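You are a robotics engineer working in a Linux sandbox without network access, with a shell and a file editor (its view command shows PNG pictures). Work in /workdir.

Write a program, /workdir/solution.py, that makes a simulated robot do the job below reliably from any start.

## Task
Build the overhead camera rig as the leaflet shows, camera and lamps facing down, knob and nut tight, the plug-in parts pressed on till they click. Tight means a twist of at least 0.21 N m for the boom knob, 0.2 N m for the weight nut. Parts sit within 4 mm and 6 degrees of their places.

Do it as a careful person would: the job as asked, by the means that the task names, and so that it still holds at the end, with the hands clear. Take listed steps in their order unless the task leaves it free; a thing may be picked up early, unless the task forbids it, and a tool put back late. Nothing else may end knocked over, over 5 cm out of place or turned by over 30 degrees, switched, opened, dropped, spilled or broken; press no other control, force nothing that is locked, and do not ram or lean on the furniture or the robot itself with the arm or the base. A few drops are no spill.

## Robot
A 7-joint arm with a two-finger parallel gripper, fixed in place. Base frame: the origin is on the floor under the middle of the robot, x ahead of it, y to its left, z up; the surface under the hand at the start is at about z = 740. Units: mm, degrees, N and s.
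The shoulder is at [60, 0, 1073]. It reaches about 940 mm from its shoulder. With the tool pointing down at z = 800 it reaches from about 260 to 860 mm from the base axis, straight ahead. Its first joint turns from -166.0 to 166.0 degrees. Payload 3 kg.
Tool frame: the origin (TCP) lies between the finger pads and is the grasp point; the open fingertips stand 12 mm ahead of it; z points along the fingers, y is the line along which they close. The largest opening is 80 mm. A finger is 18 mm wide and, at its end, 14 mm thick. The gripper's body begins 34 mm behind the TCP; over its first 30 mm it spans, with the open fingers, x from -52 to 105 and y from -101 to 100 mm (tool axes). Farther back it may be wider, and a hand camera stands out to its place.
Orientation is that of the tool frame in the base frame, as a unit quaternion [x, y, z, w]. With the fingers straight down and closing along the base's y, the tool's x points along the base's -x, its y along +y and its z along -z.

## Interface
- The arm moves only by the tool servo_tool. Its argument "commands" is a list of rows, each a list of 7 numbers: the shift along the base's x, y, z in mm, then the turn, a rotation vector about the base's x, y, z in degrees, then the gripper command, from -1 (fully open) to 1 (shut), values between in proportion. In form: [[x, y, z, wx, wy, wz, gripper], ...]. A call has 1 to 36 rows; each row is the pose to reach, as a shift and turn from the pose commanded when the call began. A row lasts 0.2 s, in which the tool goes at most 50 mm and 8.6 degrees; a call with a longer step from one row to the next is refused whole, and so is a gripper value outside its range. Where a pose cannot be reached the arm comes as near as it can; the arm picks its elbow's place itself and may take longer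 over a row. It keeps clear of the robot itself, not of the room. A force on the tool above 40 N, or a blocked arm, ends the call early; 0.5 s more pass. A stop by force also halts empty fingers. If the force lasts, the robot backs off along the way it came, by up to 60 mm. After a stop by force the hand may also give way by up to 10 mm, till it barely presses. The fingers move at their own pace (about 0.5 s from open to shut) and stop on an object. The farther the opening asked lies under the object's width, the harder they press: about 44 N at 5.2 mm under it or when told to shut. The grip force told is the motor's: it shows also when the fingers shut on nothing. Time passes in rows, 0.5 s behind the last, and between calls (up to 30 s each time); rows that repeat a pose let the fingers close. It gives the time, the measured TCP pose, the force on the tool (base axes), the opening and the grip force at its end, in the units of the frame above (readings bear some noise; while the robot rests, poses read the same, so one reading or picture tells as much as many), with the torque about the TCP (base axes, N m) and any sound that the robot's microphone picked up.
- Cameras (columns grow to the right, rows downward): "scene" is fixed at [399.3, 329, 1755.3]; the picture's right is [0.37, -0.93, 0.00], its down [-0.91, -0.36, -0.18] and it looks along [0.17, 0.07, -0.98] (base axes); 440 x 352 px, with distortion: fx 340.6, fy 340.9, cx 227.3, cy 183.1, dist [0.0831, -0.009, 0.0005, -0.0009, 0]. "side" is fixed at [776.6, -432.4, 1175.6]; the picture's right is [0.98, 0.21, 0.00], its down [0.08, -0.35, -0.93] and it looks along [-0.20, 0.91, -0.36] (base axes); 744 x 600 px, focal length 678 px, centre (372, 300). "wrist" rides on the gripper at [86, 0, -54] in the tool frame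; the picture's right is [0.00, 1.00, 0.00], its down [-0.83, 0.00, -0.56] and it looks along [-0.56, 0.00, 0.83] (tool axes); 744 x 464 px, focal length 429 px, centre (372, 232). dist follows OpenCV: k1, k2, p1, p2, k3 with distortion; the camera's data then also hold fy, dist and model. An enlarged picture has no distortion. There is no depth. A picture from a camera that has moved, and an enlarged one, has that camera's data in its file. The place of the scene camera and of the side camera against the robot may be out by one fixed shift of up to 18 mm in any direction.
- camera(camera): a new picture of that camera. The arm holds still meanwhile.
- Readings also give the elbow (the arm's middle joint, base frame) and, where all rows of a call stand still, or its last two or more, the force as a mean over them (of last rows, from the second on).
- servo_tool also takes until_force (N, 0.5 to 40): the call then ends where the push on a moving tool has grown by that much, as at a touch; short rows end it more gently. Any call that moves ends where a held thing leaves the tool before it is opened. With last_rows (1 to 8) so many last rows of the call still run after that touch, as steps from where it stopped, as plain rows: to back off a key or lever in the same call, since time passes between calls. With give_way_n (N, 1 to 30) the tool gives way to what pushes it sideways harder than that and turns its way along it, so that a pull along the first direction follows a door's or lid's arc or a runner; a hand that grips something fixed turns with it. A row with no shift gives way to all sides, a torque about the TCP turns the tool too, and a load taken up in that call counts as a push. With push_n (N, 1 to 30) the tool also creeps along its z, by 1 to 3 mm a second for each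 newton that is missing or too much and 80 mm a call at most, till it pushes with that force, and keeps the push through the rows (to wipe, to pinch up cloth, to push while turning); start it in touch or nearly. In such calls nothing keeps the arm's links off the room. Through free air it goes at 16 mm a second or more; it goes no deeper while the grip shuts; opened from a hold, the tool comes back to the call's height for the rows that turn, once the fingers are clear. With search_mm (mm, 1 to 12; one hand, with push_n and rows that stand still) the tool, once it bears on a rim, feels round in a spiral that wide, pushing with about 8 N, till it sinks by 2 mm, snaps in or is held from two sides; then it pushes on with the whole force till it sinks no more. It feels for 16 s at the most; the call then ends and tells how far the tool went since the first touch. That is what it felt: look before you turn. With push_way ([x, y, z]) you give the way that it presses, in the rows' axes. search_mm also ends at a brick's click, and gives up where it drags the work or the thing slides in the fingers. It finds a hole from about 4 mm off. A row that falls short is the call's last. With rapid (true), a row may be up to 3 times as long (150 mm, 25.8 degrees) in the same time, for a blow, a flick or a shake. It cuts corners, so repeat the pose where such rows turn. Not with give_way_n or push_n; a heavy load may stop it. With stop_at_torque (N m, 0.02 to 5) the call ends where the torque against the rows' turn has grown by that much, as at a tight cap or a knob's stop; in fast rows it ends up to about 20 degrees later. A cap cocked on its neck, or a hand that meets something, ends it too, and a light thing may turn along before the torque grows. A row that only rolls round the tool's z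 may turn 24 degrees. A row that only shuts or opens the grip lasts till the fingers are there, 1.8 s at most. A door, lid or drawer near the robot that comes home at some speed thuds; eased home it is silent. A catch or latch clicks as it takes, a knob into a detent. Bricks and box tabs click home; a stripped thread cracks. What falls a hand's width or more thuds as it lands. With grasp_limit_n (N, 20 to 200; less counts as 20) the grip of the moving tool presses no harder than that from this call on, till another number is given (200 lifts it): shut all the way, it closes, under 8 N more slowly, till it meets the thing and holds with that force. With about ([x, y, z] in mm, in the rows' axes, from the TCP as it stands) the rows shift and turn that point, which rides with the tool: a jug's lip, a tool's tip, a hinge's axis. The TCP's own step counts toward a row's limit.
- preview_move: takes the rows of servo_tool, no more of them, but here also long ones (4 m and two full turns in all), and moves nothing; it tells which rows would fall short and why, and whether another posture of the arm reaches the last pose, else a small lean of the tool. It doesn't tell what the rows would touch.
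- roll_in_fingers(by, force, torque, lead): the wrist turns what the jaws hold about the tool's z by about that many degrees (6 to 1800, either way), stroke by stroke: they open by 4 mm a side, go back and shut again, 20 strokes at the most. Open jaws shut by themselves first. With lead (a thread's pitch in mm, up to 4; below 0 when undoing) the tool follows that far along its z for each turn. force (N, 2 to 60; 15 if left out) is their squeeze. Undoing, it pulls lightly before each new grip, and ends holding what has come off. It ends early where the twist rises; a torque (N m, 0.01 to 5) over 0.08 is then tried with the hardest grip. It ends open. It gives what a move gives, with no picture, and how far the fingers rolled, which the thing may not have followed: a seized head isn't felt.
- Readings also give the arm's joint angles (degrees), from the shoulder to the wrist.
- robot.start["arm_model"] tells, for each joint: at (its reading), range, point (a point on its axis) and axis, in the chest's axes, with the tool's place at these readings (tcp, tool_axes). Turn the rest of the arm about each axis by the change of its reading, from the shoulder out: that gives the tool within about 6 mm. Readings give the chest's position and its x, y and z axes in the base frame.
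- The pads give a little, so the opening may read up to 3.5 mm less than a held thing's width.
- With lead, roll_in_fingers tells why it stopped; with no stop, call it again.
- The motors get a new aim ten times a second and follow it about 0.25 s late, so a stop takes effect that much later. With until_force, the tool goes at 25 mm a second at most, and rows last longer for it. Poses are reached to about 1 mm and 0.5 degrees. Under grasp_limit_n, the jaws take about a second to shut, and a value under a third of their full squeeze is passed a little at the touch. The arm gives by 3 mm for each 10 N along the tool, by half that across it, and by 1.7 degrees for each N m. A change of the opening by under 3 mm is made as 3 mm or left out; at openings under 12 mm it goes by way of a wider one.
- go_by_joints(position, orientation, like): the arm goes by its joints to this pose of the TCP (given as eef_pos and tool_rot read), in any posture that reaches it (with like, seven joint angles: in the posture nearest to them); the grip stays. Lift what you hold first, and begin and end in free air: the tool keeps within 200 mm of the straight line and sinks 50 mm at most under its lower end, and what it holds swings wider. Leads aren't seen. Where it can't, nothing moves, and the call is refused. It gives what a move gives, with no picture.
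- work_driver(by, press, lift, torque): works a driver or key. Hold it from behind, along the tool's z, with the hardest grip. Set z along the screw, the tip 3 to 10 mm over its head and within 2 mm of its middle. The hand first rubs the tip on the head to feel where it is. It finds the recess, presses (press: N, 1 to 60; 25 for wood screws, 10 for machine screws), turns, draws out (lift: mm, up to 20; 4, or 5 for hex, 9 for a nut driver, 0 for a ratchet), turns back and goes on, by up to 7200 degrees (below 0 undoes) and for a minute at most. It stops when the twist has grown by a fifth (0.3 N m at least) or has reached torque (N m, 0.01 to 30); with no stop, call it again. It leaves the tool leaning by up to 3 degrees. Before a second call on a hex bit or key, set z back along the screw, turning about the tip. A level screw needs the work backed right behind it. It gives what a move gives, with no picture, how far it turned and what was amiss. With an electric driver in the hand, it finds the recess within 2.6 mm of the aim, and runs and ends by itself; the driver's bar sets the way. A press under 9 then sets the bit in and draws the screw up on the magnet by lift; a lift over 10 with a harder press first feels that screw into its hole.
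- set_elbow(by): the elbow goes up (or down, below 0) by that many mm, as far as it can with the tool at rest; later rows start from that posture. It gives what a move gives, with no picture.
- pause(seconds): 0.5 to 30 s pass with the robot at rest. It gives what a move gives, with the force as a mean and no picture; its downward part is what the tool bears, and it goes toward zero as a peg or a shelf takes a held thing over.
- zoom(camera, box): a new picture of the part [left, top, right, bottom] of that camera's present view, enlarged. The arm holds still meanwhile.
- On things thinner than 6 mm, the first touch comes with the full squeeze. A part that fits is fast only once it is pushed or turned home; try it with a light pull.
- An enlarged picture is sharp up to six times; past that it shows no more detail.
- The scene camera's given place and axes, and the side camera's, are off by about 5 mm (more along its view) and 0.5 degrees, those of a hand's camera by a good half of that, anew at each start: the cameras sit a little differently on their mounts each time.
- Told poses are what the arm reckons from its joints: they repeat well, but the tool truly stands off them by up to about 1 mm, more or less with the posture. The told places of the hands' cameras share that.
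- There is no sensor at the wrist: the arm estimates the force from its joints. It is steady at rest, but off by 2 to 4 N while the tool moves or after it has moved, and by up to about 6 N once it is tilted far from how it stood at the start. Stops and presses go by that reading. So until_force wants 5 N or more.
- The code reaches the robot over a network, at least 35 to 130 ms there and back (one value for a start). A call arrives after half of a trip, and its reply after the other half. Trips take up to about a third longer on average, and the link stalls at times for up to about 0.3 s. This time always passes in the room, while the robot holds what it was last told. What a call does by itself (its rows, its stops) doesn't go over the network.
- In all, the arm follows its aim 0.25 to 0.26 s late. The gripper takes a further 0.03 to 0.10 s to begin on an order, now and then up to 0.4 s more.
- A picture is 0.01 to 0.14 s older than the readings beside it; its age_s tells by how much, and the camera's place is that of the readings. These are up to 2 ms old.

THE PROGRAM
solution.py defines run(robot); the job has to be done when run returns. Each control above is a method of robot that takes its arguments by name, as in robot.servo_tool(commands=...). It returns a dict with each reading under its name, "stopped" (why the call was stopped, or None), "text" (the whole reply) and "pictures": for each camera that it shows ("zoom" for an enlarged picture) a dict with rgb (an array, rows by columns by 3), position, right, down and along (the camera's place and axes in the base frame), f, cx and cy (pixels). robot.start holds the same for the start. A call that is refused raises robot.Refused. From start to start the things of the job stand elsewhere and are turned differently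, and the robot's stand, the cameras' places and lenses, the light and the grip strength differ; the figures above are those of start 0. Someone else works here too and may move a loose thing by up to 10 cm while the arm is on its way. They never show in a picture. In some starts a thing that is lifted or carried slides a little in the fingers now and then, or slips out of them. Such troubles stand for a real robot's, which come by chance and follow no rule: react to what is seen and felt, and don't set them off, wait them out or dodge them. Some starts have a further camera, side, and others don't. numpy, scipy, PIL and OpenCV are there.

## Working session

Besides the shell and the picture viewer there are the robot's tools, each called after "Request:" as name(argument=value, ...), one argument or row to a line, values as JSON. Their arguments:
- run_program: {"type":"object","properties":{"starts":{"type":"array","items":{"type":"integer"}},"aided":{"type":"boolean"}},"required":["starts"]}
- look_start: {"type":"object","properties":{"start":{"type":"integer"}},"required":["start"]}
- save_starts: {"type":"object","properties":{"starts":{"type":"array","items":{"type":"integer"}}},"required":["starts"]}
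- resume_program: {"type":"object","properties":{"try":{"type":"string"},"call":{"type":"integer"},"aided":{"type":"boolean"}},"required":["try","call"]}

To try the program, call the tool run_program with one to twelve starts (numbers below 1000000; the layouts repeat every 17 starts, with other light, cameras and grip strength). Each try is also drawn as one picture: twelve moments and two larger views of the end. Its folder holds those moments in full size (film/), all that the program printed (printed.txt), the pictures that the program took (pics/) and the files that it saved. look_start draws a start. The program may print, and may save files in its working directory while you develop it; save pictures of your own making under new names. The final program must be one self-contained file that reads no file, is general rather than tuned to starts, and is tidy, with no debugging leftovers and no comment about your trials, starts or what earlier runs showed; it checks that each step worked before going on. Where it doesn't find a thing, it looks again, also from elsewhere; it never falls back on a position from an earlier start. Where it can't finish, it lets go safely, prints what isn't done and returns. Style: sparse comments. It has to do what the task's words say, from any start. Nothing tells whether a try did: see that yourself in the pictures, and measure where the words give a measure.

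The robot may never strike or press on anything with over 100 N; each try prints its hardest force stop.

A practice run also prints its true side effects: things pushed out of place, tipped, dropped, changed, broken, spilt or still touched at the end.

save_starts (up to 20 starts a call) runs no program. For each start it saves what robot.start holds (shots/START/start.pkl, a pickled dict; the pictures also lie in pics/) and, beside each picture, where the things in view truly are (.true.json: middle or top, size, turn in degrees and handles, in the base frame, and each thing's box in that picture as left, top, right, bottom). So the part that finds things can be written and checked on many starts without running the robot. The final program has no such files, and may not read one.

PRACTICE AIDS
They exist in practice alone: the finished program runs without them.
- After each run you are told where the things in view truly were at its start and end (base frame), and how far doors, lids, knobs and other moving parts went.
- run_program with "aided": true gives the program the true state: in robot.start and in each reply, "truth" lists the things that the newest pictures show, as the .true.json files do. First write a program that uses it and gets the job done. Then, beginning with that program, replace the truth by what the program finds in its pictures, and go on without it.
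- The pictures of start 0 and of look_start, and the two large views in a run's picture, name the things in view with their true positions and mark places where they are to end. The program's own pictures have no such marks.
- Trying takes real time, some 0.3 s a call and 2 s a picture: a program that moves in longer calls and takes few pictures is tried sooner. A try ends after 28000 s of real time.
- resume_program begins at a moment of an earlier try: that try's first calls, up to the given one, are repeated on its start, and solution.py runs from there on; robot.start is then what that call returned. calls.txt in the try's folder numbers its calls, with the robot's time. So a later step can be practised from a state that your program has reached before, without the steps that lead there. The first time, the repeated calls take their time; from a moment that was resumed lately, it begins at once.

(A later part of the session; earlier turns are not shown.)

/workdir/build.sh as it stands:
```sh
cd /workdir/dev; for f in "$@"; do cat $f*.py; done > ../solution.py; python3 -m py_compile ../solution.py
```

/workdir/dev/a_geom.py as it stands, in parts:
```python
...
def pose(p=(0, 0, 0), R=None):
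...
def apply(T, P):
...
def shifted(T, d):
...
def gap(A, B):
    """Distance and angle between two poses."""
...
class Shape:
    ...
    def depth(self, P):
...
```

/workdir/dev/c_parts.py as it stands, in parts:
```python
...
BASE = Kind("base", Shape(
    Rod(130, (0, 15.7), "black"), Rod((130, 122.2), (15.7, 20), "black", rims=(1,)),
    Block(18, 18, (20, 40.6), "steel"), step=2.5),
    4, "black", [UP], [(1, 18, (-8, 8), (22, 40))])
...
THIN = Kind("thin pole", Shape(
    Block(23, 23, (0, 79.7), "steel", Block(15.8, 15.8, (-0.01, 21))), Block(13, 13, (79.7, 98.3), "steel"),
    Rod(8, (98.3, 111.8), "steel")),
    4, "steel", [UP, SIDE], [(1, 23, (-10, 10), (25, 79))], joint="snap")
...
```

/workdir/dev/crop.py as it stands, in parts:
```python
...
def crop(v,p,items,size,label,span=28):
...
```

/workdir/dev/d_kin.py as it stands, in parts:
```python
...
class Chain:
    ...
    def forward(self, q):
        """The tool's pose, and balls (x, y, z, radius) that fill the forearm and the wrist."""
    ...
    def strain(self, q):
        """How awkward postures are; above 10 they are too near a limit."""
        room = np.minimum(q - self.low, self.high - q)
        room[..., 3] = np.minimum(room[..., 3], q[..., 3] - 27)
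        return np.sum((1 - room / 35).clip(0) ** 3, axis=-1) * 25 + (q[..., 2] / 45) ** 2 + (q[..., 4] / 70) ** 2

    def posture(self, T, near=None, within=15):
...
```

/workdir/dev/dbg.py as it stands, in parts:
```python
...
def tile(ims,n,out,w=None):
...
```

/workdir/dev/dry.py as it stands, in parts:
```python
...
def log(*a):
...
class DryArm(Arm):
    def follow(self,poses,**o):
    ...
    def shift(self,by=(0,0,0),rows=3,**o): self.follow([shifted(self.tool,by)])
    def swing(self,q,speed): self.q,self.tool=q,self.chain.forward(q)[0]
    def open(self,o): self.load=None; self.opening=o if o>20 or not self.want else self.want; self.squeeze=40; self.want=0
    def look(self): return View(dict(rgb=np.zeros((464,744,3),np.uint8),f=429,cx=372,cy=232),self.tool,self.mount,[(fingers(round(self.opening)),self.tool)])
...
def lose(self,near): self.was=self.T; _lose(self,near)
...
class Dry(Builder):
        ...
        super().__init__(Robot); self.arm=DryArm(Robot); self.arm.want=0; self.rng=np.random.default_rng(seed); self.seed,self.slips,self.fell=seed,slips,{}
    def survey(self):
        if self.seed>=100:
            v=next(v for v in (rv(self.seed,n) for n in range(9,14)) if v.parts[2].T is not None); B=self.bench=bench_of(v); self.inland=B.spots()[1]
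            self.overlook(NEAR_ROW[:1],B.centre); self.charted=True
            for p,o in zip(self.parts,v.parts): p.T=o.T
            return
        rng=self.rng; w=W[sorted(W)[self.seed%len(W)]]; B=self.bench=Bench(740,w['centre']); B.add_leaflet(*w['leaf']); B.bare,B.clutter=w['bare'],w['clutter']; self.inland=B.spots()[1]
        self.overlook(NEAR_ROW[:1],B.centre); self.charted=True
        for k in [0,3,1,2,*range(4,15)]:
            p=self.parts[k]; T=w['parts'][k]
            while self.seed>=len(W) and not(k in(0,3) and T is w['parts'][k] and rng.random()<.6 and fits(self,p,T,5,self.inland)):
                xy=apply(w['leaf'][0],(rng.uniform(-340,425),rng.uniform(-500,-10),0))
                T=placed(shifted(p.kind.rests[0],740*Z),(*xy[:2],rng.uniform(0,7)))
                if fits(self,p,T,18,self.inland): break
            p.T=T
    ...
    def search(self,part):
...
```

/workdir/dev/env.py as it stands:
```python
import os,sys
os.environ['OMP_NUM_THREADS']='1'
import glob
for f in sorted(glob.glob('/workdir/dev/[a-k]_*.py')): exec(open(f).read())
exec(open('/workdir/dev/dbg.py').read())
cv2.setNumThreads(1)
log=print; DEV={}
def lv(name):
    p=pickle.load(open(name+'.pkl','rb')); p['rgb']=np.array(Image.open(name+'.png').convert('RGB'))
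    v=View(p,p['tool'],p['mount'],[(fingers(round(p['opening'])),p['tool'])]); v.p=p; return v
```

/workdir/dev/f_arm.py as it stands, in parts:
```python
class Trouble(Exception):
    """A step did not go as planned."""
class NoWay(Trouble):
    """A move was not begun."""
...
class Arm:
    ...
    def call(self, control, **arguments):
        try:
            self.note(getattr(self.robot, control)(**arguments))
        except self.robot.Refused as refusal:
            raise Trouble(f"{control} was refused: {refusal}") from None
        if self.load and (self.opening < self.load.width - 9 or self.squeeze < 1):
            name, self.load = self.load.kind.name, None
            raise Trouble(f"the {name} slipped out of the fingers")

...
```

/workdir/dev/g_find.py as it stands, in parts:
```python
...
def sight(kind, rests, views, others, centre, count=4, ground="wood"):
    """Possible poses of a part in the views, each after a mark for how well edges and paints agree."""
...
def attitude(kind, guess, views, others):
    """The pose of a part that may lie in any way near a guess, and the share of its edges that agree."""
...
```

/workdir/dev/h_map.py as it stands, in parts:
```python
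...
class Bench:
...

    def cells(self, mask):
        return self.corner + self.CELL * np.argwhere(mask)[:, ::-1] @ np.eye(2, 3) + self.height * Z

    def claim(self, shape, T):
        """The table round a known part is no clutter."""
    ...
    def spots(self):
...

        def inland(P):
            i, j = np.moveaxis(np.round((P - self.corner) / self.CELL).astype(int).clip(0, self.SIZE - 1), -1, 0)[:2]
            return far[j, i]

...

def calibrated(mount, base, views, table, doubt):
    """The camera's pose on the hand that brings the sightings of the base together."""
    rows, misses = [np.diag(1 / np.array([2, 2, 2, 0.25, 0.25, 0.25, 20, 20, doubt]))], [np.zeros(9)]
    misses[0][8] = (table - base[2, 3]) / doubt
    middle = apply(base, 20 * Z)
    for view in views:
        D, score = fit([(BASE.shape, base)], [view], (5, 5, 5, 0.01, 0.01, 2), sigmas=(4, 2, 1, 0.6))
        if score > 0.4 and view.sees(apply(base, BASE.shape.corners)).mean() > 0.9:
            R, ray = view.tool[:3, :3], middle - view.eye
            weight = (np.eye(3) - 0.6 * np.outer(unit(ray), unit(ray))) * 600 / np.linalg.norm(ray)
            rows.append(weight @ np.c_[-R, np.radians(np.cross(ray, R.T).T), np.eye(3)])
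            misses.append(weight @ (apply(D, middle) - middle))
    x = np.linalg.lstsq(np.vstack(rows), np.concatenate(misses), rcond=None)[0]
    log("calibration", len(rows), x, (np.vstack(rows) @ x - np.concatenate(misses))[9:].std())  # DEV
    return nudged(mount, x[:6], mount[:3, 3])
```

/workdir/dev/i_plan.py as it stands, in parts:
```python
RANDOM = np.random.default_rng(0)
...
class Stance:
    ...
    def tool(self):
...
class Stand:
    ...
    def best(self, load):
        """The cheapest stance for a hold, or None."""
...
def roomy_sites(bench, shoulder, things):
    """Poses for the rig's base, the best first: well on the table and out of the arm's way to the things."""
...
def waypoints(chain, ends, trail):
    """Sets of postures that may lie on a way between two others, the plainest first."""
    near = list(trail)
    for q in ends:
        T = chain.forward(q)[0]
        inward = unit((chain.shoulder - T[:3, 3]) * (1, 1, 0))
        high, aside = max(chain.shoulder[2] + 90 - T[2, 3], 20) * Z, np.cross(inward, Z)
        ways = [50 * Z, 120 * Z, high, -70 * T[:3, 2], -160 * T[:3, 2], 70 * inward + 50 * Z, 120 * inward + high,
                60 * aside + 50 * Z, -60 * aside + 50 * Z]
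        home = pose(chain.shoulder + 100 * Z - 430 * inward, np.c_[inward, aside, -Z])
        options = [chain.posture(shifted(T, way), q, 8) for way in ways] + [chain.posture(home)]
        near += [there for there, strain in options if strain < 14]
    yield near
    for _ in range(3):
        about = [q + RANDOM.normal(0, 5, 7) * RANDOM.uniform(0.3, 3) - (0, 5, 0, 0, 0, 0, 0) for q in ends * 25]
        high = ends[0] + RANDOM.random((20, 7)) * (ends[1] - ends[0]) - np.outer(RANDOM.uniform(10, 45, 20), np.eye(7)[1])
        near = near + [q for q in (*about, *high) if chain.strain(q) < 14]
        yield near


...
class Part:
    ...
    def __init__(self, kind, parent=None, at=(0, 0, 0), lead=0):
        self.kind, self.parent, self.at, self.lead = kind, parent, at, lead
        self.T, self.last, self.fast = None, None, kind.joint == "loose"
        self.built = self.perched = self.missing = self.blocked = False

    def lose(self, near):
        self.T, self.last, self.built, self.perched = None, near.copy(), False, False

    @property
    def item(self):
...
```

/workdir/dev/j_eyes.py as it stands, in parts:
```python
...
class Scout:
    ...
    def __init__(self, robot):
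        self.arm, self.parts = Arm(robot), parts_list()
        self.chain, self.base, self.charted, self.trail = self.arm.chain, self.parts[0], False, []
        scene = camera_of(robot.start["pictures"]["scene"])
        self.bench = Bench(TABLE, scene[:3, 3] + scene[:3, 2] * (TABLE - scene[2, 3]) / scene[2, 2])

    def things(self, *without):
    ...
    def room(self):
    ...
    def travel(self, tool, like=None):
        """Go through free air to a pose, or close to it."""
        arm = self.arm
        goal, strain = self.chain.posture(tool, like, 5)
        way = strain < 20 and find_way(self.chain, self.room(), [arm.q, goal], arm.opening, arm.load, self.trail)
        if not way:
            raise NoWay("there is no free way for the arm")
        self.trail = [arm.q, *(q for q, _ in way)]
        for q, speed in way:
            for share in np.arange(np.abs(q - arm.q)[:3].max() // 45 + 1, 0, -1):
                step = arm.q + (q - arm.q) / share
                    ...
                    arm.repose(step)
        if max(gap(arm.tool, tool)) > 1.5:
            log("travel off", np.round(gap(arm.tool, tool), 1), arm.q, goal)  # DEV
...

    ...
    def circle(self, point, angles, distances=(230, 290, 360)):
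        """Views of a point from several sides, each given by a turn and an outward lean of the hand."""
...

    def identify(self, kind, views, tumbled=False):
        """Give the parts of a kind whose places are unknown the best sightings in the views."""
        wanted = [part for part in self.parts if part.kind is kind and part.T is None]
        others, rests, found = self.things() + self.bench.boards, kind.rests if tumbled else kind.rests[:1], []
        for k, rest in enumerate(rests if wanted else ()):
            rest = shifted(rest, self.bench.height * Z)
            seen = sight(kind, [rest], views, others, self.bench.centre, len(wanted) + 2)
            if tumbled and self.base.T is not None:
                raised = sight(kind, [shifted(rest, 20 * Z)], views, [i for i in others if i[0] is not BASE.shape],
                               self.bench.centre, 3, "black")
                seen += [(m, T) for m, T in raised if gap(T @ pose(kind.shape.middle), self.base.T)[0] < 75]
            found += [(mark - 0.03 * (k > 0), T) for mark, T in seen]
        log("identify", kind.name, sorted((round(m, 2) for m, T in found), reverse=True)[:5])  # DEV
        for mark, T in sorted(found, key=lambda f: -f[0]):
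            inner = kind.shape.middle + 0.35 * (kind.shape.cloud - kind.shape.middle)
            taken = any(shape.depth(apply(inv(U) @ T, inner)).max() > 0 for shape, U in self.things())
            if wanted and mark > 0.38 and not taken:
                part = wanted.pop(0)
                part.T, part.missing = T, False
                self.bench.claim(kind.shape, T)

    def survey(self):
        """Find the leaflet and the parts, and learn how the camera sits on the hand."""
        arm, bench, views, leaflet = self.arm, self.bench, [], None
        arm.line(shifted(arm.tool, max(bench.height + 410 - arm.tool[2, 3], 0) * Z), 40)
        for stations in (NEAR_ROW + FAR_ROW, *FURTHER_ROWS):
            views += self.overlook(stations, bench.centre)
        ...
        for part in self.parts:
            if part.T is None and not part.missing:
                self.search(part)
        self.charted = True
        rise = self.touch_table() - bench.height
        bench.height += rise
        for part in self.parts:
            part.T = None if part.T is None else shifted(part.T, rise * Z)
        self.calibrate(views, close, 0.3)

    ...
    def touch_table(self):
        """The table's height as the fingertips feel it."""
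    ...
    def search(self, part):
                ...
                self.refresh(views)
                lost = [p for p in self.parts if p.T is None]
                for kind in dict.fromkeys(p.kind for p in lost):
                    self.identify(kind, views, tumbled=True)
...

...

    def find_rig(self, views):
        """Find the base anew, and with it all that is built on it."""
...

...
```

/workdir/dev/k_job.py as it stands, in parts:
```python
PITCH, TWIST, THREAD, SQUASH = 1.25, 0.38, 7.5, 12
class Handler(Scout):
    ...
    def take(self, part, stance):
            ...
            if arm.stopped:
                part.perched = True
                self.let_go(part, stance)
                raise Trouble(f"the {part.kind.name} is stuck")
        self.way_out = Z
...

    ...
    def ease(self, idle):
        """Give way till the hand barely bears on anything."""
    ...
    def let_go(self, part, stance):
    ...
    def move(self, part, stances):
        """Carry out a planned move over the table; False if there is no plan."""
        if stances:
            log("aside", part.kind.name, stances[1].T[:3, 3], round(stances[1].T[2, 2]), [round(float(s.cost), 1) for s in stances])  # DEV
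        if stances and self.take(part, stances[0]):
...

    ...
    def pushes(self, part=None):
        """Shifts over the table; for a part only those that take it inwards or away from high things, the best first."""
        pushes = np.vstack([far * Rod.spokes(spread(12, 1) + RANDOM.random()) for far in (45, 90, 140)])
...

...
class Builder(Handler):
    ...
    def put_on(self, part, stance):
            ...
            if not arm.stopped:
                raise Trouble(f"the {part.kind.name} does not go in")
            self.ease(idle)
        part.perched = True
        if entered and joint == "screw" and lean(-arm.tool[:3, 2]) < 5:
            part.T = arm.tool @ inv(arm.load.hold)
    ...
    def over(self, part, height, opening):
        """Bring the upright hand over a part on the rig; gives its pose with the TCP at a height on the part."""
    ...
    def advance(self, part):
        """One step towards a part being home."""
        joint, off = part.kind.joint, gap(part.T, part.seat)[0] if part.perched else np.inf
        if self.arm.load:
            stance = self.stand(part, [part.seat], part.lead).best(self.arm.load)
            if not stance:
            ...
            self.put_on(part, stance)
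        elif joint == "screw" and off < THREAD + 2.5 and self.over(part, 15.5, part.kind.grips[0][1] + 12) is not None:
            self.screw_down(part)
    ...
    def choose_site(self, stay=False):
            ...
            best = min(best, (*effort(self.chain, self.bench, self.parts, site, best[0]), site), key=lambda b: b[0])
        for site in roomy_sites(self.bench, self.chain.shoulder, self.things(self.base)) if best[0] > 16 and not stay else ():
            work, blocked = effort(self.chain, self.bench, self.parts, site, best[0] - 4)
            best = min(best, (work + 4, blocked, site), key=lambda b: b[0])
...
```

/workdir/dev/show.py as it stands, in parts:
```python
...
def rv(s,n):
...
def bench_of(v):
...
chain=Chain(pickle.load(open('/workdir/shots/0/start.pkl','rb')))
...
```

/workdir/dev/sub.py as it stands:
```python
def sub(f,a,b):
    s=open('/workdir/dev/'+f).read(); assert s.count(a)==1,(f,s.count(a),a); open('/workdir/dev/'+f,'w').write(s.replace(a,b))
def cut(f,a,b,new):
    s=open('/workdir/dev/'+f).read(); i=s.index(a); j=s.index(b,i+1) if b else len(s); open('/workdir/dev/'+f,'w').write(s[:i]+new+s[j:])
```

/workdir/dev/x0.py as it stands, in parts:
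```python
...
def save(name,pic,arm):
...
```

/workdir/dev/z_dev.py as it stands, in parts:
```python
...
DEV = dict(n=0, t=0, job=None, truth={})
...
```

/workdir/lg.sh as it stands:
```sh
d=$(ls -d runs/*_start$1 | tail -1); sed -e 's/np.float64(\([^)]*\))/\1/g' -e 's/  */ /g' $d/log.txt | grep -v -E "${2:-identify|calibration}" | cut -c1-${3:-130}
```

```bash
cd /workdir && sh lg.sh 131 'identify|calib' 150 | sed 's/\. / /g; s/\.\]/]/g' | head -64
```

```text
8|0 repose [ 64 -16 -14 123 -4 79 41] [ 46 -16 2 123 0 79 37] [ 46 -15 3 123 1 79 37] [ 360 339 1150]
11|0 repose [ 36 -21 -12 127 -4 86 4] [ 20 -21 2 127 0 86 -0] [ 20 -21 2 127 1 86 -1] [ 430 152 1149]
15|1 repose [ 36 -22 19 127 6 87 -6] [ 56 -21 2 127 0 86 -0] [ 54 -21 3 127 1 86 -1] [ 270 340 1150]
23|4 repose [ 33 -10 -12 120 -2 66 2] [ 17 -10 3 120 1 66 -1] [ 18 -10 2 120 0 66 -0] [ 548 180 1150]
33|6 repose [ 31 54 15 60 -10 98 5] [41 53 -2 60 1 97 -0] [40 53 -1 60 1 97 -0] [567 423 900]
42|8 repose [ 35 26 6 108 -16 49 -63] [ 45 26 -6 108 -9 49 -68] [ 42 26 -2 108 -12 49 -66] [551 386 902]
57|9 repose [ 36 -21 -12 127 -4 86 4] [ 20 -21 2 127 0 86 -0] [ 22 -21 1 127 -0 86 0] [ 430 152 1150]
61|10 repose [ 38 -22 17 127 6 86 -6] [ 56 -21 2 127 0 86 -0] [ 54 -21 4 127 1 86 -1] [ 270 340 1150]
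69|13 repose [ 32 -10 -11 120 -2 65 2] [ 17 -10 3 120 1 66 -0] [ 20 -10 1 120 0 65 0] [ 548 180 1150]
76|14 repose [ 24 -29 18 140 17 59 29] [ -4 -37 41 138 34 66 16] [ -2 -37 39 139 33 65 17] [ 365 313 1132]
79|14 REFUSED [-12 -30 63 161 36 38 53] [-28 -65 81 157 68 66 32] [329 241 916] 4.821136772021301
79|14 no again go_by_joints was refused: it found no way there; nothing moved
79|14 no half go_by_joints was refused: it found no way there; nothing moved
80|14 ok same [-12 -30 63 161 36 38 53]
80|14 no exact go_by_joints was refused: it found no way there; nothing moved
81|14 ok elbow [ 10 -19 37 163 12 32 70]
81|14 no again go_by_joints was refused: it found no way there; nothing moved
85|15 REFUSED [ 19 -25 12 162 6 42 -2] [-23 -41 57 160 42 53 -29] [367 173 959] 1.2967341076162153
85|15 no again go_by_joints was refused: it found no way there; nothing moved
87|15 ok half [ -5 -30 38 162 24 44 -15]
87|15 ok same [ -5 -30 38 162 24 44 -15]
87|15 no exact go_by_joints was refused: it found no way there; nothing moved
89|15 ok elbow [ 26 -25 4 162 0 41 2]
89|15 no again go_by_joints was refused: it found no way there; nothing moved
96|15 repose [ 40 -18 -25 164 -6 32 -75] [ -56 -63 78 157 72 73 -128] [ -54 -58 77 157 70 68 -126] [400 113 916]
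96|16 study microphone 0.73 [ 1 -0.2 0 ] 0.4 [394.7 193.4 750.1]
106|16 repose [-36 -26 83 137 54 53 -63] [ 20 -3 29 140 27 39 -44] [ 20 -4 30 140 26 38 -44] [367 394 976]
110|16 repose [ 47 29 13 131 -16 22 11] [ 63 28 -1 131 1 21 -0] [ 62 28 1 131 -0 21 -0] [299 465 777]
115|16 table 740.1 [ 1.5 -0.6 0.2] stopped in row 17: the force on the tool changed by as much as was asked; the commanded pose now lies on the row's 
124|16 repose [ 43 -30 -11 158 -6 53 5] [ 32 -30 1 158 1 52 -0] [ 32 -30 0 158 1 52 -1] [ 357 193 1010]
129|16 repose [ 36 -39 0 157 11 59 -5] [ 4 -44 30 155 33 67 -23] [ 3 -44 30 155 33 68 -24] [ 320 226 1062]
130|16 REFUSED [ 2 -44 36 166 38 42 -27] [-24 -68 59 163 65 66 -46] [ 358 193 1010] 14.79936931876366
130|16 no again go_by_joints was refused: it found no way there; nothing moved
130|16 no half go_by_joints was refused: it found no way there; nothing moved
132|16 ok same [ 3 -44 35 166 36 42 -26]
132|16 no exact go_by_joints was refused: it found no way there; nothing moved
133|16 ok elbow [ 15 -40 21 168 22 37 -16]
133|16 no again go_by_joints was refused: it found no way there; nothing moved
142|16 repose [ 30 -37 6 157 14 59 -77] [ 0 -44 33 155 34 67 -94] [ 1 -44 33 155 34 67 -93] [ 323 225 1055]
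143|16 REFUSED [ 0 -45 38 166 40 43 -98] [ -24 -68 59 163 65 66 -115] [ 358 193 1010] 14.971717983286055
143|16 no again go_by_joints was refused: it found no way there; nothing moved
143|16 no half go_by_joints was refused: it found no way there; nothing moved
144|16 ok same [ 0 -45 38 166 40 43 -98]
144|16 no exact go_by_joints was refused: it found no way there; nothing moved
146|16 ok elbow [ 19 -39 17 168 18 36 -83]
146|16 no again go_by_joints was refused: it found no way there; nothing moved
154|16 repose [ -7 -38 40 156 28 58 48] [ 32 -30 1 158 1 52 70] [ 32 -30 1 158 0 52 70] [ 357 194 1010]
159|16 repose [ 36 -38 1 156 11 59 66] [ 4 -44 30 155 33 67 47] [ 3 -44 31 155 33 68 47] [ 320 226 1062]
160|16 REFUSED [ 2 -44 36 166 38 42 44] [-24 -68 59 163 65 66 24] [ 357 193 1010] 14.792313177775107
160|16 no again go_by_joints was refused: it found no way there; nothing moved
160|16 no half go_by_joints was refused: it found no way there; nothing moved
162|16 ok same [ 2 -44 36 166 38 42 44]
162|16 no exact go_by_joints was refused: it found no way there; nothing moved
163|16 ok elbow [ 26 -38 9 168 9 36 64]
163|16 no again go_by_joints was refused: it found no way there; nothing moved
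175|16 repose [ 71 -38 -38 157 -27 57 -128] [ 32 -30 1 158 1 52 -150] [ 33 -30 0 158 0 52 -150] [ 357 194 1010]
180|16 repose [ 28 -40 0 157 -11 60 -146] [ 63 -46 -30 155 -34 69 -126] [ 61 -46 -29 155 -33 68 -127] [ 371 142 1070]
184|16 repose [ 63 -44 -35 166 -37 42 -124] [ 93 -71 -61 162 -68 70 -103] [ 90 -68 -59 163 -66 67 -104] [ 357 192 1010]
189|16 repose [ 83 -54 -49 159 -52 64 -38] [ 61 -42 -29 162 -33 51 -52] [ 61 -41 -29 161 -32 51 -53] [ 365 186 1028]
194|16 repose [ 53 -16 -22 160 -10 35 7] [ 32 -15 2 160 1 35 -0] [ 32 -15 1 160 1 35 -1] [372 203 923]
220|16 repose [ 45 -15 -13 160 -6 35 -146] [ 32 -15 2 160 1 35 -150] [ 33 -15 0 160 0 35 -150] [372 202 923]
232|16 repose [ 25 4 8 146 -1 45 0] [ 40 4 -7 146 1 45 -0] [ 36 4 -3 146 0 45 -0] [395 218 870]
235|16 repose [ 39 12 -9 150 -14 37 9] [ 1 14 27 149 -27 40 19] [ 2 14 26 150 -27 40 19] [379 164 801]
238|16 repose [ 2 13 25 156 -32 24 22] [-33 24 56 153 -55 34 38] [-31 22 54 153 -52 33 36] [364 183 790]
```

```bash
cd /workdir && python3 -c "
from PIL import Image
a=Image.open('runs/027_start126/film.png'); print(a.size)
b=Image.open('runs/027_start126/film/11_865s.png'); print(b.size); b.thumbnail((900,700)); b.save('/tmp/m.png')"; grep -h "force on the tool passed" runs/027_start126/log.txt | cut -c1-400; python3 -c "
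import pickle; s=pickle.load(open('shots/0/start.pkl','rb')); print(s['arm_model']['range'])"
```

```text
(1280, 1000)
(640, 400)
832|75 TROUBLE the arm was stopped: stopped in row 11: the force on the tool passed its limit at 43 N (the readings are from after the stop); the commanded pose is now the measured one [306. 287. 759.] 48.2 0.1
[[-164.0, 164.0], [-99.0, 99.0], [-164.0, 164.0], [6.0, 174.0], [-164.0, 164.0], [-33.0, 179.0], [-209.0, 119.0]]
```

View /tmp/m.png

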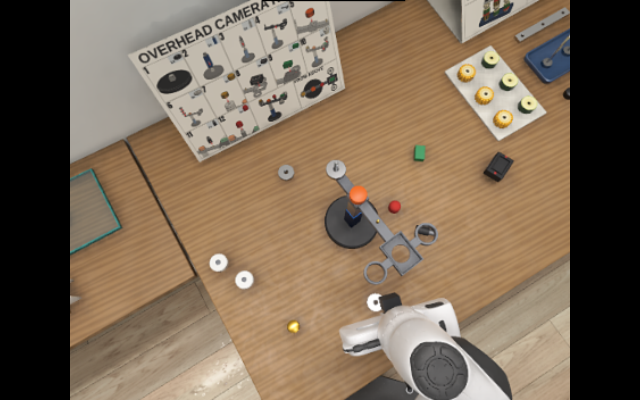

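```bash
cd /workdir && python3 - <<'E'
exec(open('/workdir/dev/sub.py').read())
sub('d_kin.py','''        room[..., 3] = np.minimum(room[..., 3], q[..., 3] - 27)
        return np.sum((1 - room / 35).clip(0) ** 3, axis=-1) * 25 + (q[..., 2] / 45) ** 2 + (q[..., 4] / 70) ** 2
''','''        room[..., 3] = np.minimum(1.6 * room[..., 3], q[..., 3] - 27)
        twisted = (q[..., 2] / 45) ** 2 + (q[..., 2] / 60) ** 4 + (q[..., 4] / 70) ** 2
        return np.sum((1 - room / 35).clip(0) ** 3, axis=-1) * 25 + twisted + ((-q[..., 1] - 35).clip(0) / 8) ** 2
''')
sub('f_arm.py','''raise Trouble(f"{control} was refused: {refusal}") from None''','''raise NoWay(f"{control} was refused: {refusal}") from None''')
cut('f_arm.py','    def swing(','    def open(','''    def swing(self, start, end, speed):
        """Go along a straight line in the joints, starting and ending gently, and bring the elbow after."""
        for n in itertools.count(2):
            shares = np.arange(n + 1) / n
            shares = 0.4 * shares + 0.3 * (1 - np.cos(np.pi * shares))
            poses = [self.chain.forward(start + s * (end - start))[0] for s in shares]
            if np.all(np.array([gap(*pair) for pair in zip(poses, poses[1:])]) / speed < (42, 7.5)):
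                break
        self.follow(poses[1:])
        if np.abs(self.q - end).max() > 10:
            place, turned = self.tool[:3, 3].tolist(), Rotation.from_matrix(self.tool[:3, :3]).as_quat().tolist()
            with contextlib.suppress(NoWay):
                self.call("go_by_joints", position=place, orientation=turned, like=end.tolist())
            if np.abs(self.q - end).max() > 10:  # DEV
                log("elbow off", self.q.round(), end.round())  # DEV

''')
cut('j_eyes.py','''        for q, speed in way:
            for share''','''        if max(gap(arm.tool, tool))''','''        for start, (end, speed) in zip(self.trail, way):
            steps = np.linspace(start, end, int(np.abs(end - start)[:3].max()) // 45 + 2)
            for leg in zip(steps, steps[1:]):
                arm.swing(*leg, speed)
''')
sub('dry.py','def swing(self,q,speed)','def swing(self,a,q,speed)')
E
cat > /tmp/y.py <<'E'
__name__='x'; sys=__import__('sys'); sys.argv=[0]; exec(open('/workdir/dev/crop.py').read())
np.set_printoptions(precision=0,suppress=True)
for ns in (range(50,53),[*range(50,53),*range(56,61)]):
    V=[rv(132,n) for n in ns]; B=bench_of(V[0]); oth=[x.item for x in V[-1].parts if x.T is not None and x.kind is not THIN]+B.boards
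    print([(round(float(m),2),apply(T,THIN.shape.middle)) for m,T in sight(THIN,[shifted(THIN.rests[1],740*Z)],V,oth,B.centre,6)])
tile([crop(rv(132,n),np.array([795,-267,759.]),[],300,str(n),90) for n in (50,51,52,58)],4,'/tmp/m.png',300)
E
python3 /tmp/y.py
```

```text
[(0.43, array([ 866., -199.,  751.])), (0.33, array([ 868., -328.,  752.])), (0.32, array([ 862., -316.,  751.])), (0.43, array([ 866., -145.,  752.])), (0.46, array([ 866., -133.,  752.])), (0.41, array([ 797., -268.,  752.]))]
[(0.24, array([ 854., -131.,  751.])), (0.27, array([ 861., -340.,  751.])), (0.26, array([ 860., -196.,  751.])), (0.3, array([ 864., -137.,  752.])), (0.23, array([ 854., -360.,  751.])), (0.27, array([ 559., -673.,  751.]))]
```

View /tmp/m.png

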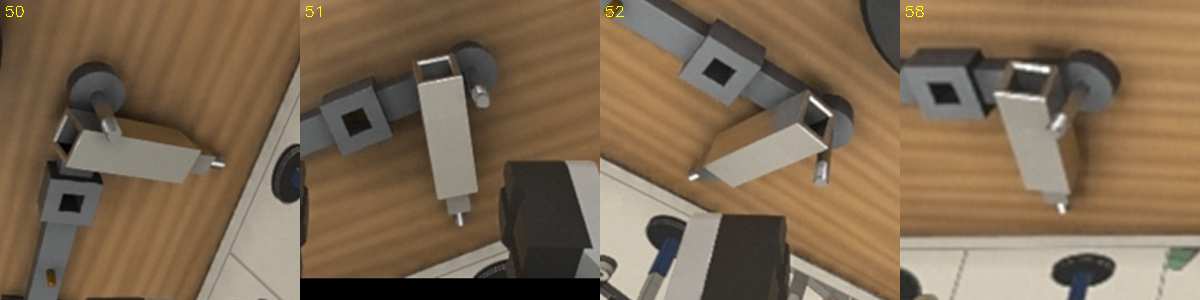

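```bash
cd /workdir && cat dev/show.py | head -14; cat > /tmp/y.py <<'E'
__name__='x'; sys=__import__('sys'); sys.argv=[0]; exec(open('/workdir/dev/crop.py').read())
np.set_printoptions(precision=1,suppress=True)
V=[rv(132,n) for n in range(50,53)]; B=bench_of(V[0]); foot=B.boards[1][1] if B.boards else None
print(len(B.boards), foot is not None and apply(inv(foot),[[866,-199,751],[866,-133,751],[862,-316,751]]))
oth=[x.item for x in V[-1].parts if x.T is not None and x.kind is not THIN]
T=[T for m,T in sight(THIN,[shifted(THIN.rests[1],740*Z)],V,oth+B.boards,B.centre,6)][-1]
T,e=attitude(THIN,T,V,oth); print(e,apply(T,THIN.shape.middle),T[:3,2])
E
python3 /tmp/y.py
```

```text
exec(open('/workdir/dev/env.py').read())
KINDS={k.name:k for k in kinds().values()}
def rv(s,n):
    d=sorted(glob.glob(f'/workdir/runs/*_start{s}'))[-1] if '/' not in str(s) else s
    p=pickle.load(open(f'{d}/v{n:03d}.pkl','rb')); p['rgb']=np.array(Image.open(f'{d}/v{n:03d}.jpg').convert('RGB'))
    v=View(p,p['tool'],p['mount'],[(fingers(round(p['opening'])),p['tool'])]); v.p=p; v.dir=d
    v.parts=parts_list()
    for x,(T,b) in zip(v.parts,p['parts']): x.T,x.built=T,b
    v.load=p['load'] and (KINDS[p['load'][0]].shape,v.tool@inv(p['load'][1]))
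    return v
def bench_of(v):
    B=Bench(740,np.zeros(3)); B.__dict__.update(pickle.load(open(v.dir+'/bench.pkl','rb')))
    back=-np.array(B.walls[0][:3]); al=np.cross(back,Z); P=B.bulk[0][:,:3]; s=P@al; top=P[P[:,2].argmax()]; y0=B.walls[0][3]-125
    B.add_leaflet(pose(al*(s.max()+s.min())/2+back*y0+740*Z,np.c_[al,back,Z]),np.ptp(s),np.degrees(np.arctan2(top@back-y0,top[2]-740))); return B
2 [[ -60.5  -15.5   11. ]
 [-126.5  -14.4   11. ]
 [  56.4  -21.6   11. ]]
0.5287535292363704 [ 795.2 -267.7  758.4] [ 0.9 -0.2 -0.3]
```

```bash
cd /workdir && python3 - <<'E'
exec(open('/workdir/dev/sub.py').read())
cut('j_eyes.py','    def identify(','    def survey(','''    def identify(self, kind, views, tumbled=False):
        """Give the parts of a kind whose places are unknown the best sightings in the views."""
        bench, wanted = self.bench, [part for part in self.parts if part.kind is kind and part.T is None]
        others, rests, found = self.things() + bench.boards, kind.rests if tumbled else kind.rests[:1], []
        for k, rest in enumerate(rests if wanted else ()):
            rest = shifted(rest, bench.height * Z)
            seen = sight(kind, [rest], views, others, bench.centre, len(wanted) + (6 if tumbled else 2))
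            if tumbled and self.base.T is not None:
                around = [item for item in others if item[0] is not BASE.shape]
                raised = sight(kind, [shifted(rest, 20 * Z)], views, around, bench.centre, 3, "black")
                seen += [(m, T) for m, T in raised if gap(T @ pose(kind.shape.middle), self.base.T)[0] < 75]
            found += [(mark - 0.03 * (k > 0) - self.doubt(apply(T, kind.shape.middle)), T) for mark, T in seen]
        log("identify", kind.name, sorted((round(m, 2) for m, T in found), reverse=True)[:5])  # DEV
        for mark, T in sorted(found, key=lambda f: -f[0]):
            inner = kind.shape.middle + 0.35 * (kind.shape.cloud - kind.shape.middle)
            taken = any(shape.depth(apply(inv(U) @ T, inner)).max() > 0 for shape, U in self.things())
            if wanted and mark > (0.32 if tumbled else 0.38) and not taken:
                part = wanted.pop(0)
                part.T, part.missing = T, False

    def doubt(self, spot):
        """What speaks against a sighting: the table was never bare there, or a close look found nothing."""
        refuted = any(np.linalg.norm(spot - mirage) < 20 for mirage in self.mirages)
        return 0.2 * refuted + 0.15 * (self.charted and not self.bench.bare[self.bench.cell(spot)])

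''')
cut('j_eyes.py','''                lost = [p for p in self.parts if p.T is None]
''','''    def find_rig(''','''                self.spot(views)
            if part.T is not None:
                return
        for other in self.parts:
            other.missing = other.T is None

    def spot(self, views):
        """Pick out the lost parts in the views, and check each sighting from close by."""
        for _ in range(3):
            lost = [part for part in self.parts if part.T is None]
            for kind in dict.fromkeys(part.kind for part in lost):
                self.identify(kind, views, tumbled=True)
            if all([self.study(part) for part in lost if part.T is not None]):
                return

    def study(self, part):
        """See from close by how a part lies that may have tumbled; False if it isn't there."""
        shape, near = part.kind.shape, 110 + 1.5 * part.kind.shape.radius
        middle = apply(part.T, shape.middle)
        views = self.circle(middle, [(-65, 5), (0, 5), (65, 5)], near + np.r_[0, 50, 120, 200])
        if len(views) > 1 and part is not self.base:
            T, edge = attitude(part.kind, part.T, views, self.things(part))
            height = apply(T, shape.corners)[:, 2].min() - self.bench.height
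            log("study", part.kind.name, round(edge, 2), T[2, :3], round(height, 1), apply(T, shape.middle))  # DEV
            part.T = shifted(T, -height * Z * (height < 2))
            if edge < 0.33:
                self.mirages.append(middle)
                part.lose(middle)
                return False
        self.bench.claim(*part.item)
        return True

''')
sub('j_eyes.py','''        self.chain, self.base, self.charted, self.trail = self.arm.chain, self.parts[0], False, []
''','''        self.chain, self.base = self.arm.chain, self.parts[0]
        self.charted, self.trail, self.mirages = False, [], []
''')
sub('j_eyes.py','''            if part.T is None and not part.missing:
                self.search(part)
        self.charted = True
        rise = self.touch_table() - bench.height
        bench.height += rise
''','''            if part.T is None and not part.missing:
                with contextlib.suppress(Trouble):
                    self.search(part)
        self.charted, rise = True, 0
        with contextlib.suppress(Trouble):
            rise = self.touch_table() - bench.height
        bench.height += rise
''')
sub('h_map.py','''    def cells(self, mask):''','''    def cell(self, P):
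        index = np.round((P - self.corner) / self.CELL).astype(int).clip(0, self.SIZE - 1)
        return index[..., 1], index[..., 0]

    def cells(self, mask):''')
cut('h_map.py','''
        def inland(P):''','''

def calibrated(''','''        return self.cells(lattice & (far > 30)), lambda P: far[self.cell(P)]
''')
E
grep -h " study " runs/027_start*/log.txt | awk '{for(i=1;i<=NF;i++) if($i ~ /^0\.[0-9]+$/){printf "%s:%s ", $3,$i; break}}'; echo; (timeout 570 python3 dev/dry.py 0 6 > /tmp/d1.txt 2>&1 & timeout 570 python3 dev/dry.py 7 13 > /tmp/d2.txt 2>&1; wait); cat /tmp/d1.txt /tmp/d2.txt
```

```text
thick:0.72 thick:0.77 thick:0.45 counterweight:0.45 counterweight:0.58 lamp:0.72 microphone:0.7 microphone:0.77 boom:0.54 thick:0.81 boom:0.56 camera:0.5 lamp:0.76 battery:0.65 windshield:0.77 counterweight:0.63 counterweight:0.61 weight:0.62 weight:0.66 microphone:0.8 thick:0.76 thin:0.6 thin:0.6 boom:0.79 microphone:0.81 thin:0.48 boom:0.44 boom:0.63 boom:0.74 counterweight:0.58 counterweight:0.58 weight:0.57 weight:0.74 windshield:0.78 boom:0.42 thick:0.76 thick:0.74 microphone:0.73 counterweight:0.67 counterweight:0.61 counterweight:0.59 battery:0.66 lamp:0.67 lamp:0.63 counterweight:0.64 camera:0.56 microphone:0.54 thick:0.77 lamp:0.69 windshield:0.75 weight:0.55 weight:0.76 battery:0.58 battery:0.59 lamp:0.73 microphone:0.36 thick:0.76 thin:0.26 
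0 45s slip0 aside2 shove0 trouble0 noway0 ok
1 78s slip0 aside3 shove0 trouble0 noway0 ok
2 46s slip0 aside2 shove0 trouble0 noway0 ok
3 41s slip0 aside0 shove0 trouble0 noway0 ok
4 51s slip0 aside2 shove0 trouble0 noway0 ok
5 47s slip0 aside0 shove0 trouble0 noway0 ok
6 42s slip0 aside1 shove0 trouble0 noway0 ok
7 63s slip0 aside2 shove1 trouble0 noway0 ok
8 78s slip0 aside3 shove0 trouble0 noway0 ok
9 48s slip0 aside2 shove0 trouble0 noway0 ok
10 49s slip0 aside1 shove0 trouble0 noway0 ok
11 49s slip0 aside1 shove0 trouble0 noway0 ok
12 45s slip0 aside1 shove0 trouble0 noway0 ok
13 47s slip0 aside0 shove0 trouble0 noway0 ok
```

```bash
cd /workdir && for s in 110 119 120 121 123 125 127 128 129; do echo "== $s"; sh lg.sh $s | grep -E "TROUBLE|gone|shove|travel off" | grep -v "TEST DROP" | cut -c1-110 | head -8; done
```

```text
== 110
132|14 shove thick pole [-34.2 29.2 0. ] 35 [ 506.3 -719. 777.4]
183|19 shove thick pole [-10. 89.4 0. ] 35 [ 478.1 -695.8 777.5]
499|55 travel off [1.6 0.3] [-40.4 40.7 -1.4 86.9 1.6 52.4 63.5] [-41.4 40.5 0. 87.2 -0. 52.4 64.5]
738|88 TROUBLE the boom knob is stuck [ 293. -610. 1029.] 46.6 0.0
762|94 TROUBLE the boom knob is stuck [ 293. -610. 1028.] 47.5 0.0
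787|100 TROUBLE the boom knob is stuck [ 293. -610. 1028.] 47.2 0.1
1127|127 TROUBLE the counterweight is not where it was [ 239. -385. 814.] 54.6 0.0
2064|237 shove microphone [33.6 30. 0. ] 40 [ -7.2 -877.5 762.4]
== 119
48|8 travel off [1.7 0.5] [ 6.1 36.3 -0.9 114.6 0.2 29.1 0.3] [ 5.7 36.3 -0.6 114.4 0.7 29.2 -0.5]
105|11 TROUBLE the boom slipped out of the fingers [767. 383. 830.] 0.0 28.8
1349|132 gone lamp 0.26722305778049127 0.580935423690352
1371|133 travel off [1.7 0.3] [ 59.1 22.4 -0.2 126.6 0. 25.8 0.3] [ 60. 22.6 -1.1 126.4 0.9 25.9 -0.5]
== 120
94|9 TROUBLE the base is not where it was [646. 523. 837.] 32.0 0.0
130|14 TROUBLE the base slipped out of the fingers [590. 420. 850.] 0.0 27.7
993|105 TROUBLE the counterweight slipped out of the fingers [432. 588. 775.] 0.0 24.8
1340|150 travel off [1.8 0.3] [ 26.4 25.1 -2. 92.9 0.9 62.1 -83.3] [ 26.2 24.9 -1.7 93.1 0.8 61.9 -83. ]
== 121
321|38 shove thin pole [-89.9 4. 0. ] 35 [892.4 173.9 759.3]
379|39 travel off [1.7 0.4] [ 9. 31.9 -1.6 88.1 -3.8 62.2 -63. ] [ 9.9 31.9 -2.6 88.3 -3.5 62. -63. ]
== 123
791|99 travel off [1.5 0.3] [-43.2 24.4 -3.6 127.2 2.9 28.6 76.2] [-45.2 24.4 -1.6 127.6 1.4 28.1 77. ]
1084|119 TROUBLE go_by_joints was refused: it found no way there; nothing moved [414. 9. 850.] 47.9 0.0
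1837|200 TROUBLE the hand can't get at the lamp [862. 71. 977.] 51.8 0.1
1837|200 TROUBLE the hand can't get at the lamp [862. 71. 977.] 51.8 0.1
1837|200 TROUBLE the hand can't get at the lamp [862. 71. 977.] 51.8 0.1
== 125
340|46 TROUBLE the boom knob does not go in [ 638. -176. 984.] 31.8 38.9
568|55 TROUBLE the fingers missed the counterweight [762. 12. 754.] 53.5 0.1
576|56 TROUBLE the counterweight is not where it was [762. 11. 814.] 53.5 0.0
1732|195 travel off [1.6 0.2] [-15.7 42.2 0.3 46. -0.2 111.9 -0.4] [-15. 42.4 -0.9 45.7 0.5 112. -0.5]
== 127
130|13 shove thick pole [-48.2 76. 0. ] 35 [ 516.9 -711.4 777. ]
344|34 gone microphone 0.30088494997381704 0.23579190716918527
883|89 TROUBLE the counterweight slipped out of the fingers [ 416. -490. 894.] 0.0 9.7
943|98 TROUBLE the counterweight slipped out of the fingers [ 431. -480. 774.] 0.0 29.0
1651|178 travel off [1.7 0.7] [-85.8 64.5 1.4 53.6 -1.4 62.6 61.4] [-86.9 63.8 3.2 54.8 -3.2 61.4 62. ]
== 128
535|55 TROUBLE the boom knob does not go in [ 457. -517. 983.] 31.2 43.2
== 129
306|30 gone lamp 0.2416402905248615 0.18015805127781048
570|67 gone windshield 0.2610113163317883 0.0004075831588354339
1612|171 travel off [1.7 0.3] [-44.2 8.3 -4.5 124.7 7.1 49.4 61.2] [-46.1 8.1 -2.4 124.8 6.5 49.2 62. ]
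2108|238 travel off [1.5 0.3] [-30.3 14.3 -1.6 94.9 0.7 71. -75.7] [-30. 14.3 -1.9 95. 0.5 70.8 -75.5]
```

```bash
cd /workdir && sh lg.sh 110 'identify|calib|track|examine' 120 | awk -F'|' '$1>=640 && $1<=900'; echo; sh lg.sh 125 'identify|calib|track|examine' 120 | awk -F'|' '$1>=285 && $1<=400'; echo; sh lg.sh 128 'identify|calib|track|examine' 120 | awk -F'|' '$1>=480 && $1<=590'
```

```text
640|77 grip boom knob 33 31.7 39.7 [ 0.6 -1.1 2.1]
640|78 gauge 0.88 0.94 [-1. -0. -0.2] [-0. -0.5 -0. ]
657|81 gauge 0.88 0.94 [ 0. -0. -0.] [0.1 0. 0. ]
657|81 aim 0.56 [0.6 0.1 0.3] [-0.1 -0. 0.1]
658|82 gauge 0.92 0.98 [ 0.1 0. -0. ] [0. 0.1 0. ]
669|82 press 8 [-0.7 0.3 9.6] [-0.3 -0.9 10.1] 
672|82 press 12 [-0.8 -0.5 12.1] [-0.4 -0.8 10.1] 
715|85 aim 0.0 [0. 0. 0.] [0. 0. 0.]
715|85 judge boom knob 0.88 0.84 [-1.1 0.1 11.7] 0.5 False
715|85 fetch boom knob [(0.0, 1), (0.7, 0)] [ 0. 0. 15.2]
733|87 grip boom knob 33 31.6 39.4 [-1.3 1.2 1.5]
733|88 gauge 0.89 0.95 [0.1 0. 0.1] [-0.1 -0.3 -0. ]
738|88 TROUBLE the boom knob is stuck [ 293. -610. 1029.] 46.6 0.0
742|91 aim 0.0 [0. 0. 0.] [0. 0. 0.]
742|91 judge boom knob 0.88 0.84 [-1.4 0.1 12. ] 0.2 False
742|91 fetch boom knob [(0.0, 0), (0.7, 0)] [ 0. 0. 15.2]
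757|93 grip boom knob 33 31.4 40.2 [ 2. -0.1 2.3]
757|94 gauge 0.91 0.97 [-0.6 0. -0.1] [ 0.1 -0.2 0. ]
762|94 TROUBLE the boom knob is stuck [ 293. -610. 1028.] 47.5 0.0
765|97 aim 0.65 [-0.4 -0.3 0. ] [-0. 0. -0.7]
765|97 judge boom knob 0.88 0.83 [-0.7 -0.2 11.1] 0.2 False
765|97 fetch boom knob [(0.0, 0), (1.3, 0)] [ 0. 0. 15.2]
782|99 grip boom knob 33 31.2 40.1 [-2.6 2. 1.5]
782|100 gauge 0.82 0.88 [-1.4 0.1 -0.3] [-0.1 0.1 -0. ]
787|100 TROUBLE the boom knob is stuck [ 293. -610. 1028.] 47.2 0.1
790|103 aim 0.66 [-0.2 -0.4 0. ] [-0. 0. 0.2]
790|103 judge boom knob 0.87 0.76 [-0.2 -0.2 9.4] 0.2 False
865|103 roll None [-1.7 -0.4 21.7] 1190.0

286|46 gauge 0.83 0.89 [-0. -0. 0.1] [-0. -0. -0.]
300|46 press 8 [-4.4 4. 9.7] [-0.5 1.2 10.4] 
303|46 press 12 [-2.3 4.5 12.9] [-0.6 1.1 10.5] 
340|46 TROUBLE the boom knob does not go in [ 638. -176. 984.] 31.8 38.9
355|49 gauge 0.86 0.92 [-0.1 0.1 0.3] [ 0.2 -0.2 0. ]
355|49 aim 0.72 [-0.2 -0.2 0.6] [-0.1 0. -0.3]
358|50 gauge 0.85 0.91 [-0. 0. 0.1] [ 0.1 -0.1 0. ]
368|50 press 8 [1.9 1. 8.1] [0.7 0.5 7.6] 

481|55 gauge 0.89 0.95 [ 0.1 -0. -0. ] [ 0. -0. 0.]
493|55 press 8 [-3. 2.2 9.2] [-1.1 -0.9 10.1] 
496|55 press 12 [-3.9 2.1 13.7] [-1.1 -0.9 10.1] 
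535|55 TROUBLE the boom knob does not go in [ 457. -517. 983.] 31.2 43.2
552|58 gauge 0.87 0.93 [0.2 0. 0. ] [ 0. -0.7 0. ]
552|58 aim 0.69 [-0. 0.2 -0.1] [-0. -0.1 -0.9]
553|59 gauge 0.84 0.9 [ 0.1 0.1 -0. ] [ 0. -0.1 0. ]
569|59 press 8 [-1.4 3.3 9. ] [-0.3 0.6 8.4] 
```

```bash
cd /workdir && python3 - <<'E'
exec(open('/workdir/dev/sub.py').read())
sub('i_plan.py','''        self.built = self.perched = self.missing = self.blocked = False

    def lose(self, near):
        self.T, self.last, self.built, self.perched = None, near.copy(), False, False
''','''        self.built = self.perched = self.stuck = self.missing = self.blocked = False

    def lose(self, near):
        self.T, self.last = None, near.copy()
        self.built = self.perched = self.stuck = False
''')
sub('k_job.py','''                part.perched = True
                self.let_go(part, stance)
''','''                part.perched = part.stuck = True
                self.let_go(part, stance)
''')
sub('k_job.py','''                raise Trouble(f"the {part.kind.name} does not go in")
            self.ease(idle)
''','''                raise Trouble(f"the {part.kind.name} does not go in")
            part.stuck = True
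            self.ease(idle)
''')
sub('k_job.py','''        joint, off = part.kind.joint, gap(part.T, part.seat)[0] if part.perched else np.inf
''','''        joint, off = part.kind.joint, gap(part.T, part.seat)[0] if part.perched else np.inf
        on_thread = joint == "screw" and (off < THREAD + 2.5 or part.stuck)
''')
sub('k_job.py','''        elif joint == "screw" and off < THREAD + 2.5 and self.over(''','''        elif on_thread and self.over(''')
sub('i_plan.py','''        high = ends[0] + RANDOM.random((20, 7)) * (ends[1] - ends[0]) - np.outer(RANDOM.uniform(10, 45, 20), np.eye(7)[1])
''','''        high = ends[0] + RANDOM.random((20, 7)) * (ends[1] - ends[0])
        high[:, 1] -= RANDOM.uniform(10, 45, 20)
''')
sub('k_job.py','''        for site in roomy_sites(self.bench, self.chain.shoulder, self.things(self.base)) if best[0] > 16 and not stay else ():
''','''        stay = stay or best[0] <= 16
        for site in () if stay else roomy_sites(self.bench, self.chain.shoulder, self.things(self.base)):
''')
E
cat > final.sh <<'E'
cd /workdir/dev; cat a_*.py b_*.py c_*.py d_k*.py e_*.py f_*.py g_*.py h_*.py i_*.py j_*.py k_*.py | grep -v '# DEV$' > ${1:-../solution.py}; python3 -m py_compile ${1:-../solution.py}
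E
sh final.sh /tmp/final.py; awk 'length>120{print FILENAME": "FNR": "length}' /tmp/final.py; wc /tmp/final.py; grep -n "log(\|DEV" /tmp/final.py; python3 -m pyflakes /tmp/final.py 2>&1 | head; python3 - <<'E'
import re,ast,collections
s=open('/tmp/final.py').read(); t=ast.parse(s); words=collections.Counter(re.findall(r'\w+',s))
for n in ast.walk(t):
    if isinstance(n,(ast.FunctionDef,ast.ClassDef)) and words[n.name]<2: print('unused def',n.name)
    if isinstance(n,ast.FunctionDef):
        st={x.id for x in ast.walk(n) if isinstance(x,ast.Name) and isinstance(x.ctx,ast.Store)}|{a.arg for a in n.args.args}
        ld={x.id for x in ast.walk(n) if isinstance(x,ast.Name) and isinstance(x.ctx,ast.Load)}
        if st-ld-{'_','self'}: print(n.name,'unused',st-ld-{'_','self'})
    if isinstance(n,ast.Attribute) and isinstance(n.ctx,ast.Store) and words[n.attr]<2: print('attr',n.attr)
    if isinstance(n,ast.Name) and isinstance(n.ctx,ast.Store) and words[n.id]<2 and n.id.isupper(): print('const',n.id)
E
sh build.sh a_ b_ c_ d_k e_ f_ g_ h_ i_ j_ k_ z_
```

```text
/tmp/final.py: 1850: 121
  2222  13867 109444 /tmp/final.py
225:        self.tone = cv2.GaussianBlur(np.log(self.rgb.astype(np.float32) + 25), (0, 0), 1.0)
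242:        r, g, b = np.log(cv2.GaussianBlur(self.rgb.astype(np.float32), (0, 0), 0.8) + 8).transpose(2, 0, 1)
python3.13: No module named pyflakesSorry: IndentationError: expected an indented block after 'if' statement on line 1774 (final.py, line 1775)Traceback (most recent call last):
  File "<stdin>", line 2, in <module>
    return compile(source, filename, mode, flags,
                   _feature_version=feature_version, optimize=optimize)
  File "<unknown>", line 1775
    if stances and self.take(part, stances[0]):
    ^^
IndentationError: expected an indented block after 'if' statement on line 1774
```

```bash
cd /workdir && python3 - <<'E'
exec(open('/workdir/dev/sub.py').read())
sub('k_job.py','''        if stances:
            log("aside"''','''        if stances:  # DEV
            log("aside"''')
sub('k_job.py','''"""Shifts over the table; for a part only those that take it inwards or away from high things, the best first."""''','''"""Shifts over the table; for a part those that take it inwards or away from high things, the best first."""''')
E
cat > dev/lint.py <<'E'
import re,ast,collections,sys
s=open(sys.argv[1]).read(); t=ast.parse(s); words=collections.Counter(re.findall(r'\w+',s))
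for n in ast.walk(t):
    if isinstance(n,(ast.FunctionDef,ast.ClassDef)) and words[n.name]<2: print('unused def',n.name)
    if isinstance(n,ast.FunctionDef):
        st={x.id for x in ast.walk(n) if isinstance(x,ast.Name) and isinstance(x.ctx,ast.Store)}|{a.arg for a in n.args.args}
        ld={x.id for x in ast.walk(n) if isinstance(x,ast.Name) and isinstance(x.ctx,ast.Load)}
        if st-ld-{'_','self'}: print(n.name,'unused',st-ld-{'_','self'})
    if isinstance(n,ast.Attribute) and isinstance(n.ctx,ast.Store) and words[n.attr]<2: print('attr',n.attr)
    if isinstance(n,ast.Name) and isinstance(n.ctx,ast.Store) and words[n.id]<2 and n.id.isupper(): print('const',n.id)
    if isinstance(n,(ast.Import,ast.ImportFrom)): [print('import',a.name) for a in n.names if words[a.asname or a.name]<2]
for i,l in enumerate(s.split('\n')):
    if len(l)>120: print('long',i+1)
E
sh final.sh /tmp/final.py; python3 dev/lint.py /tmp/final.py; sh build.sh a_ b_ c_ d_k e_ f_ g_ h_ i_ j_ k_ z_
```

```text
unused def run
outline unused {'eye', 'step'}
steps unused {'z'}
```

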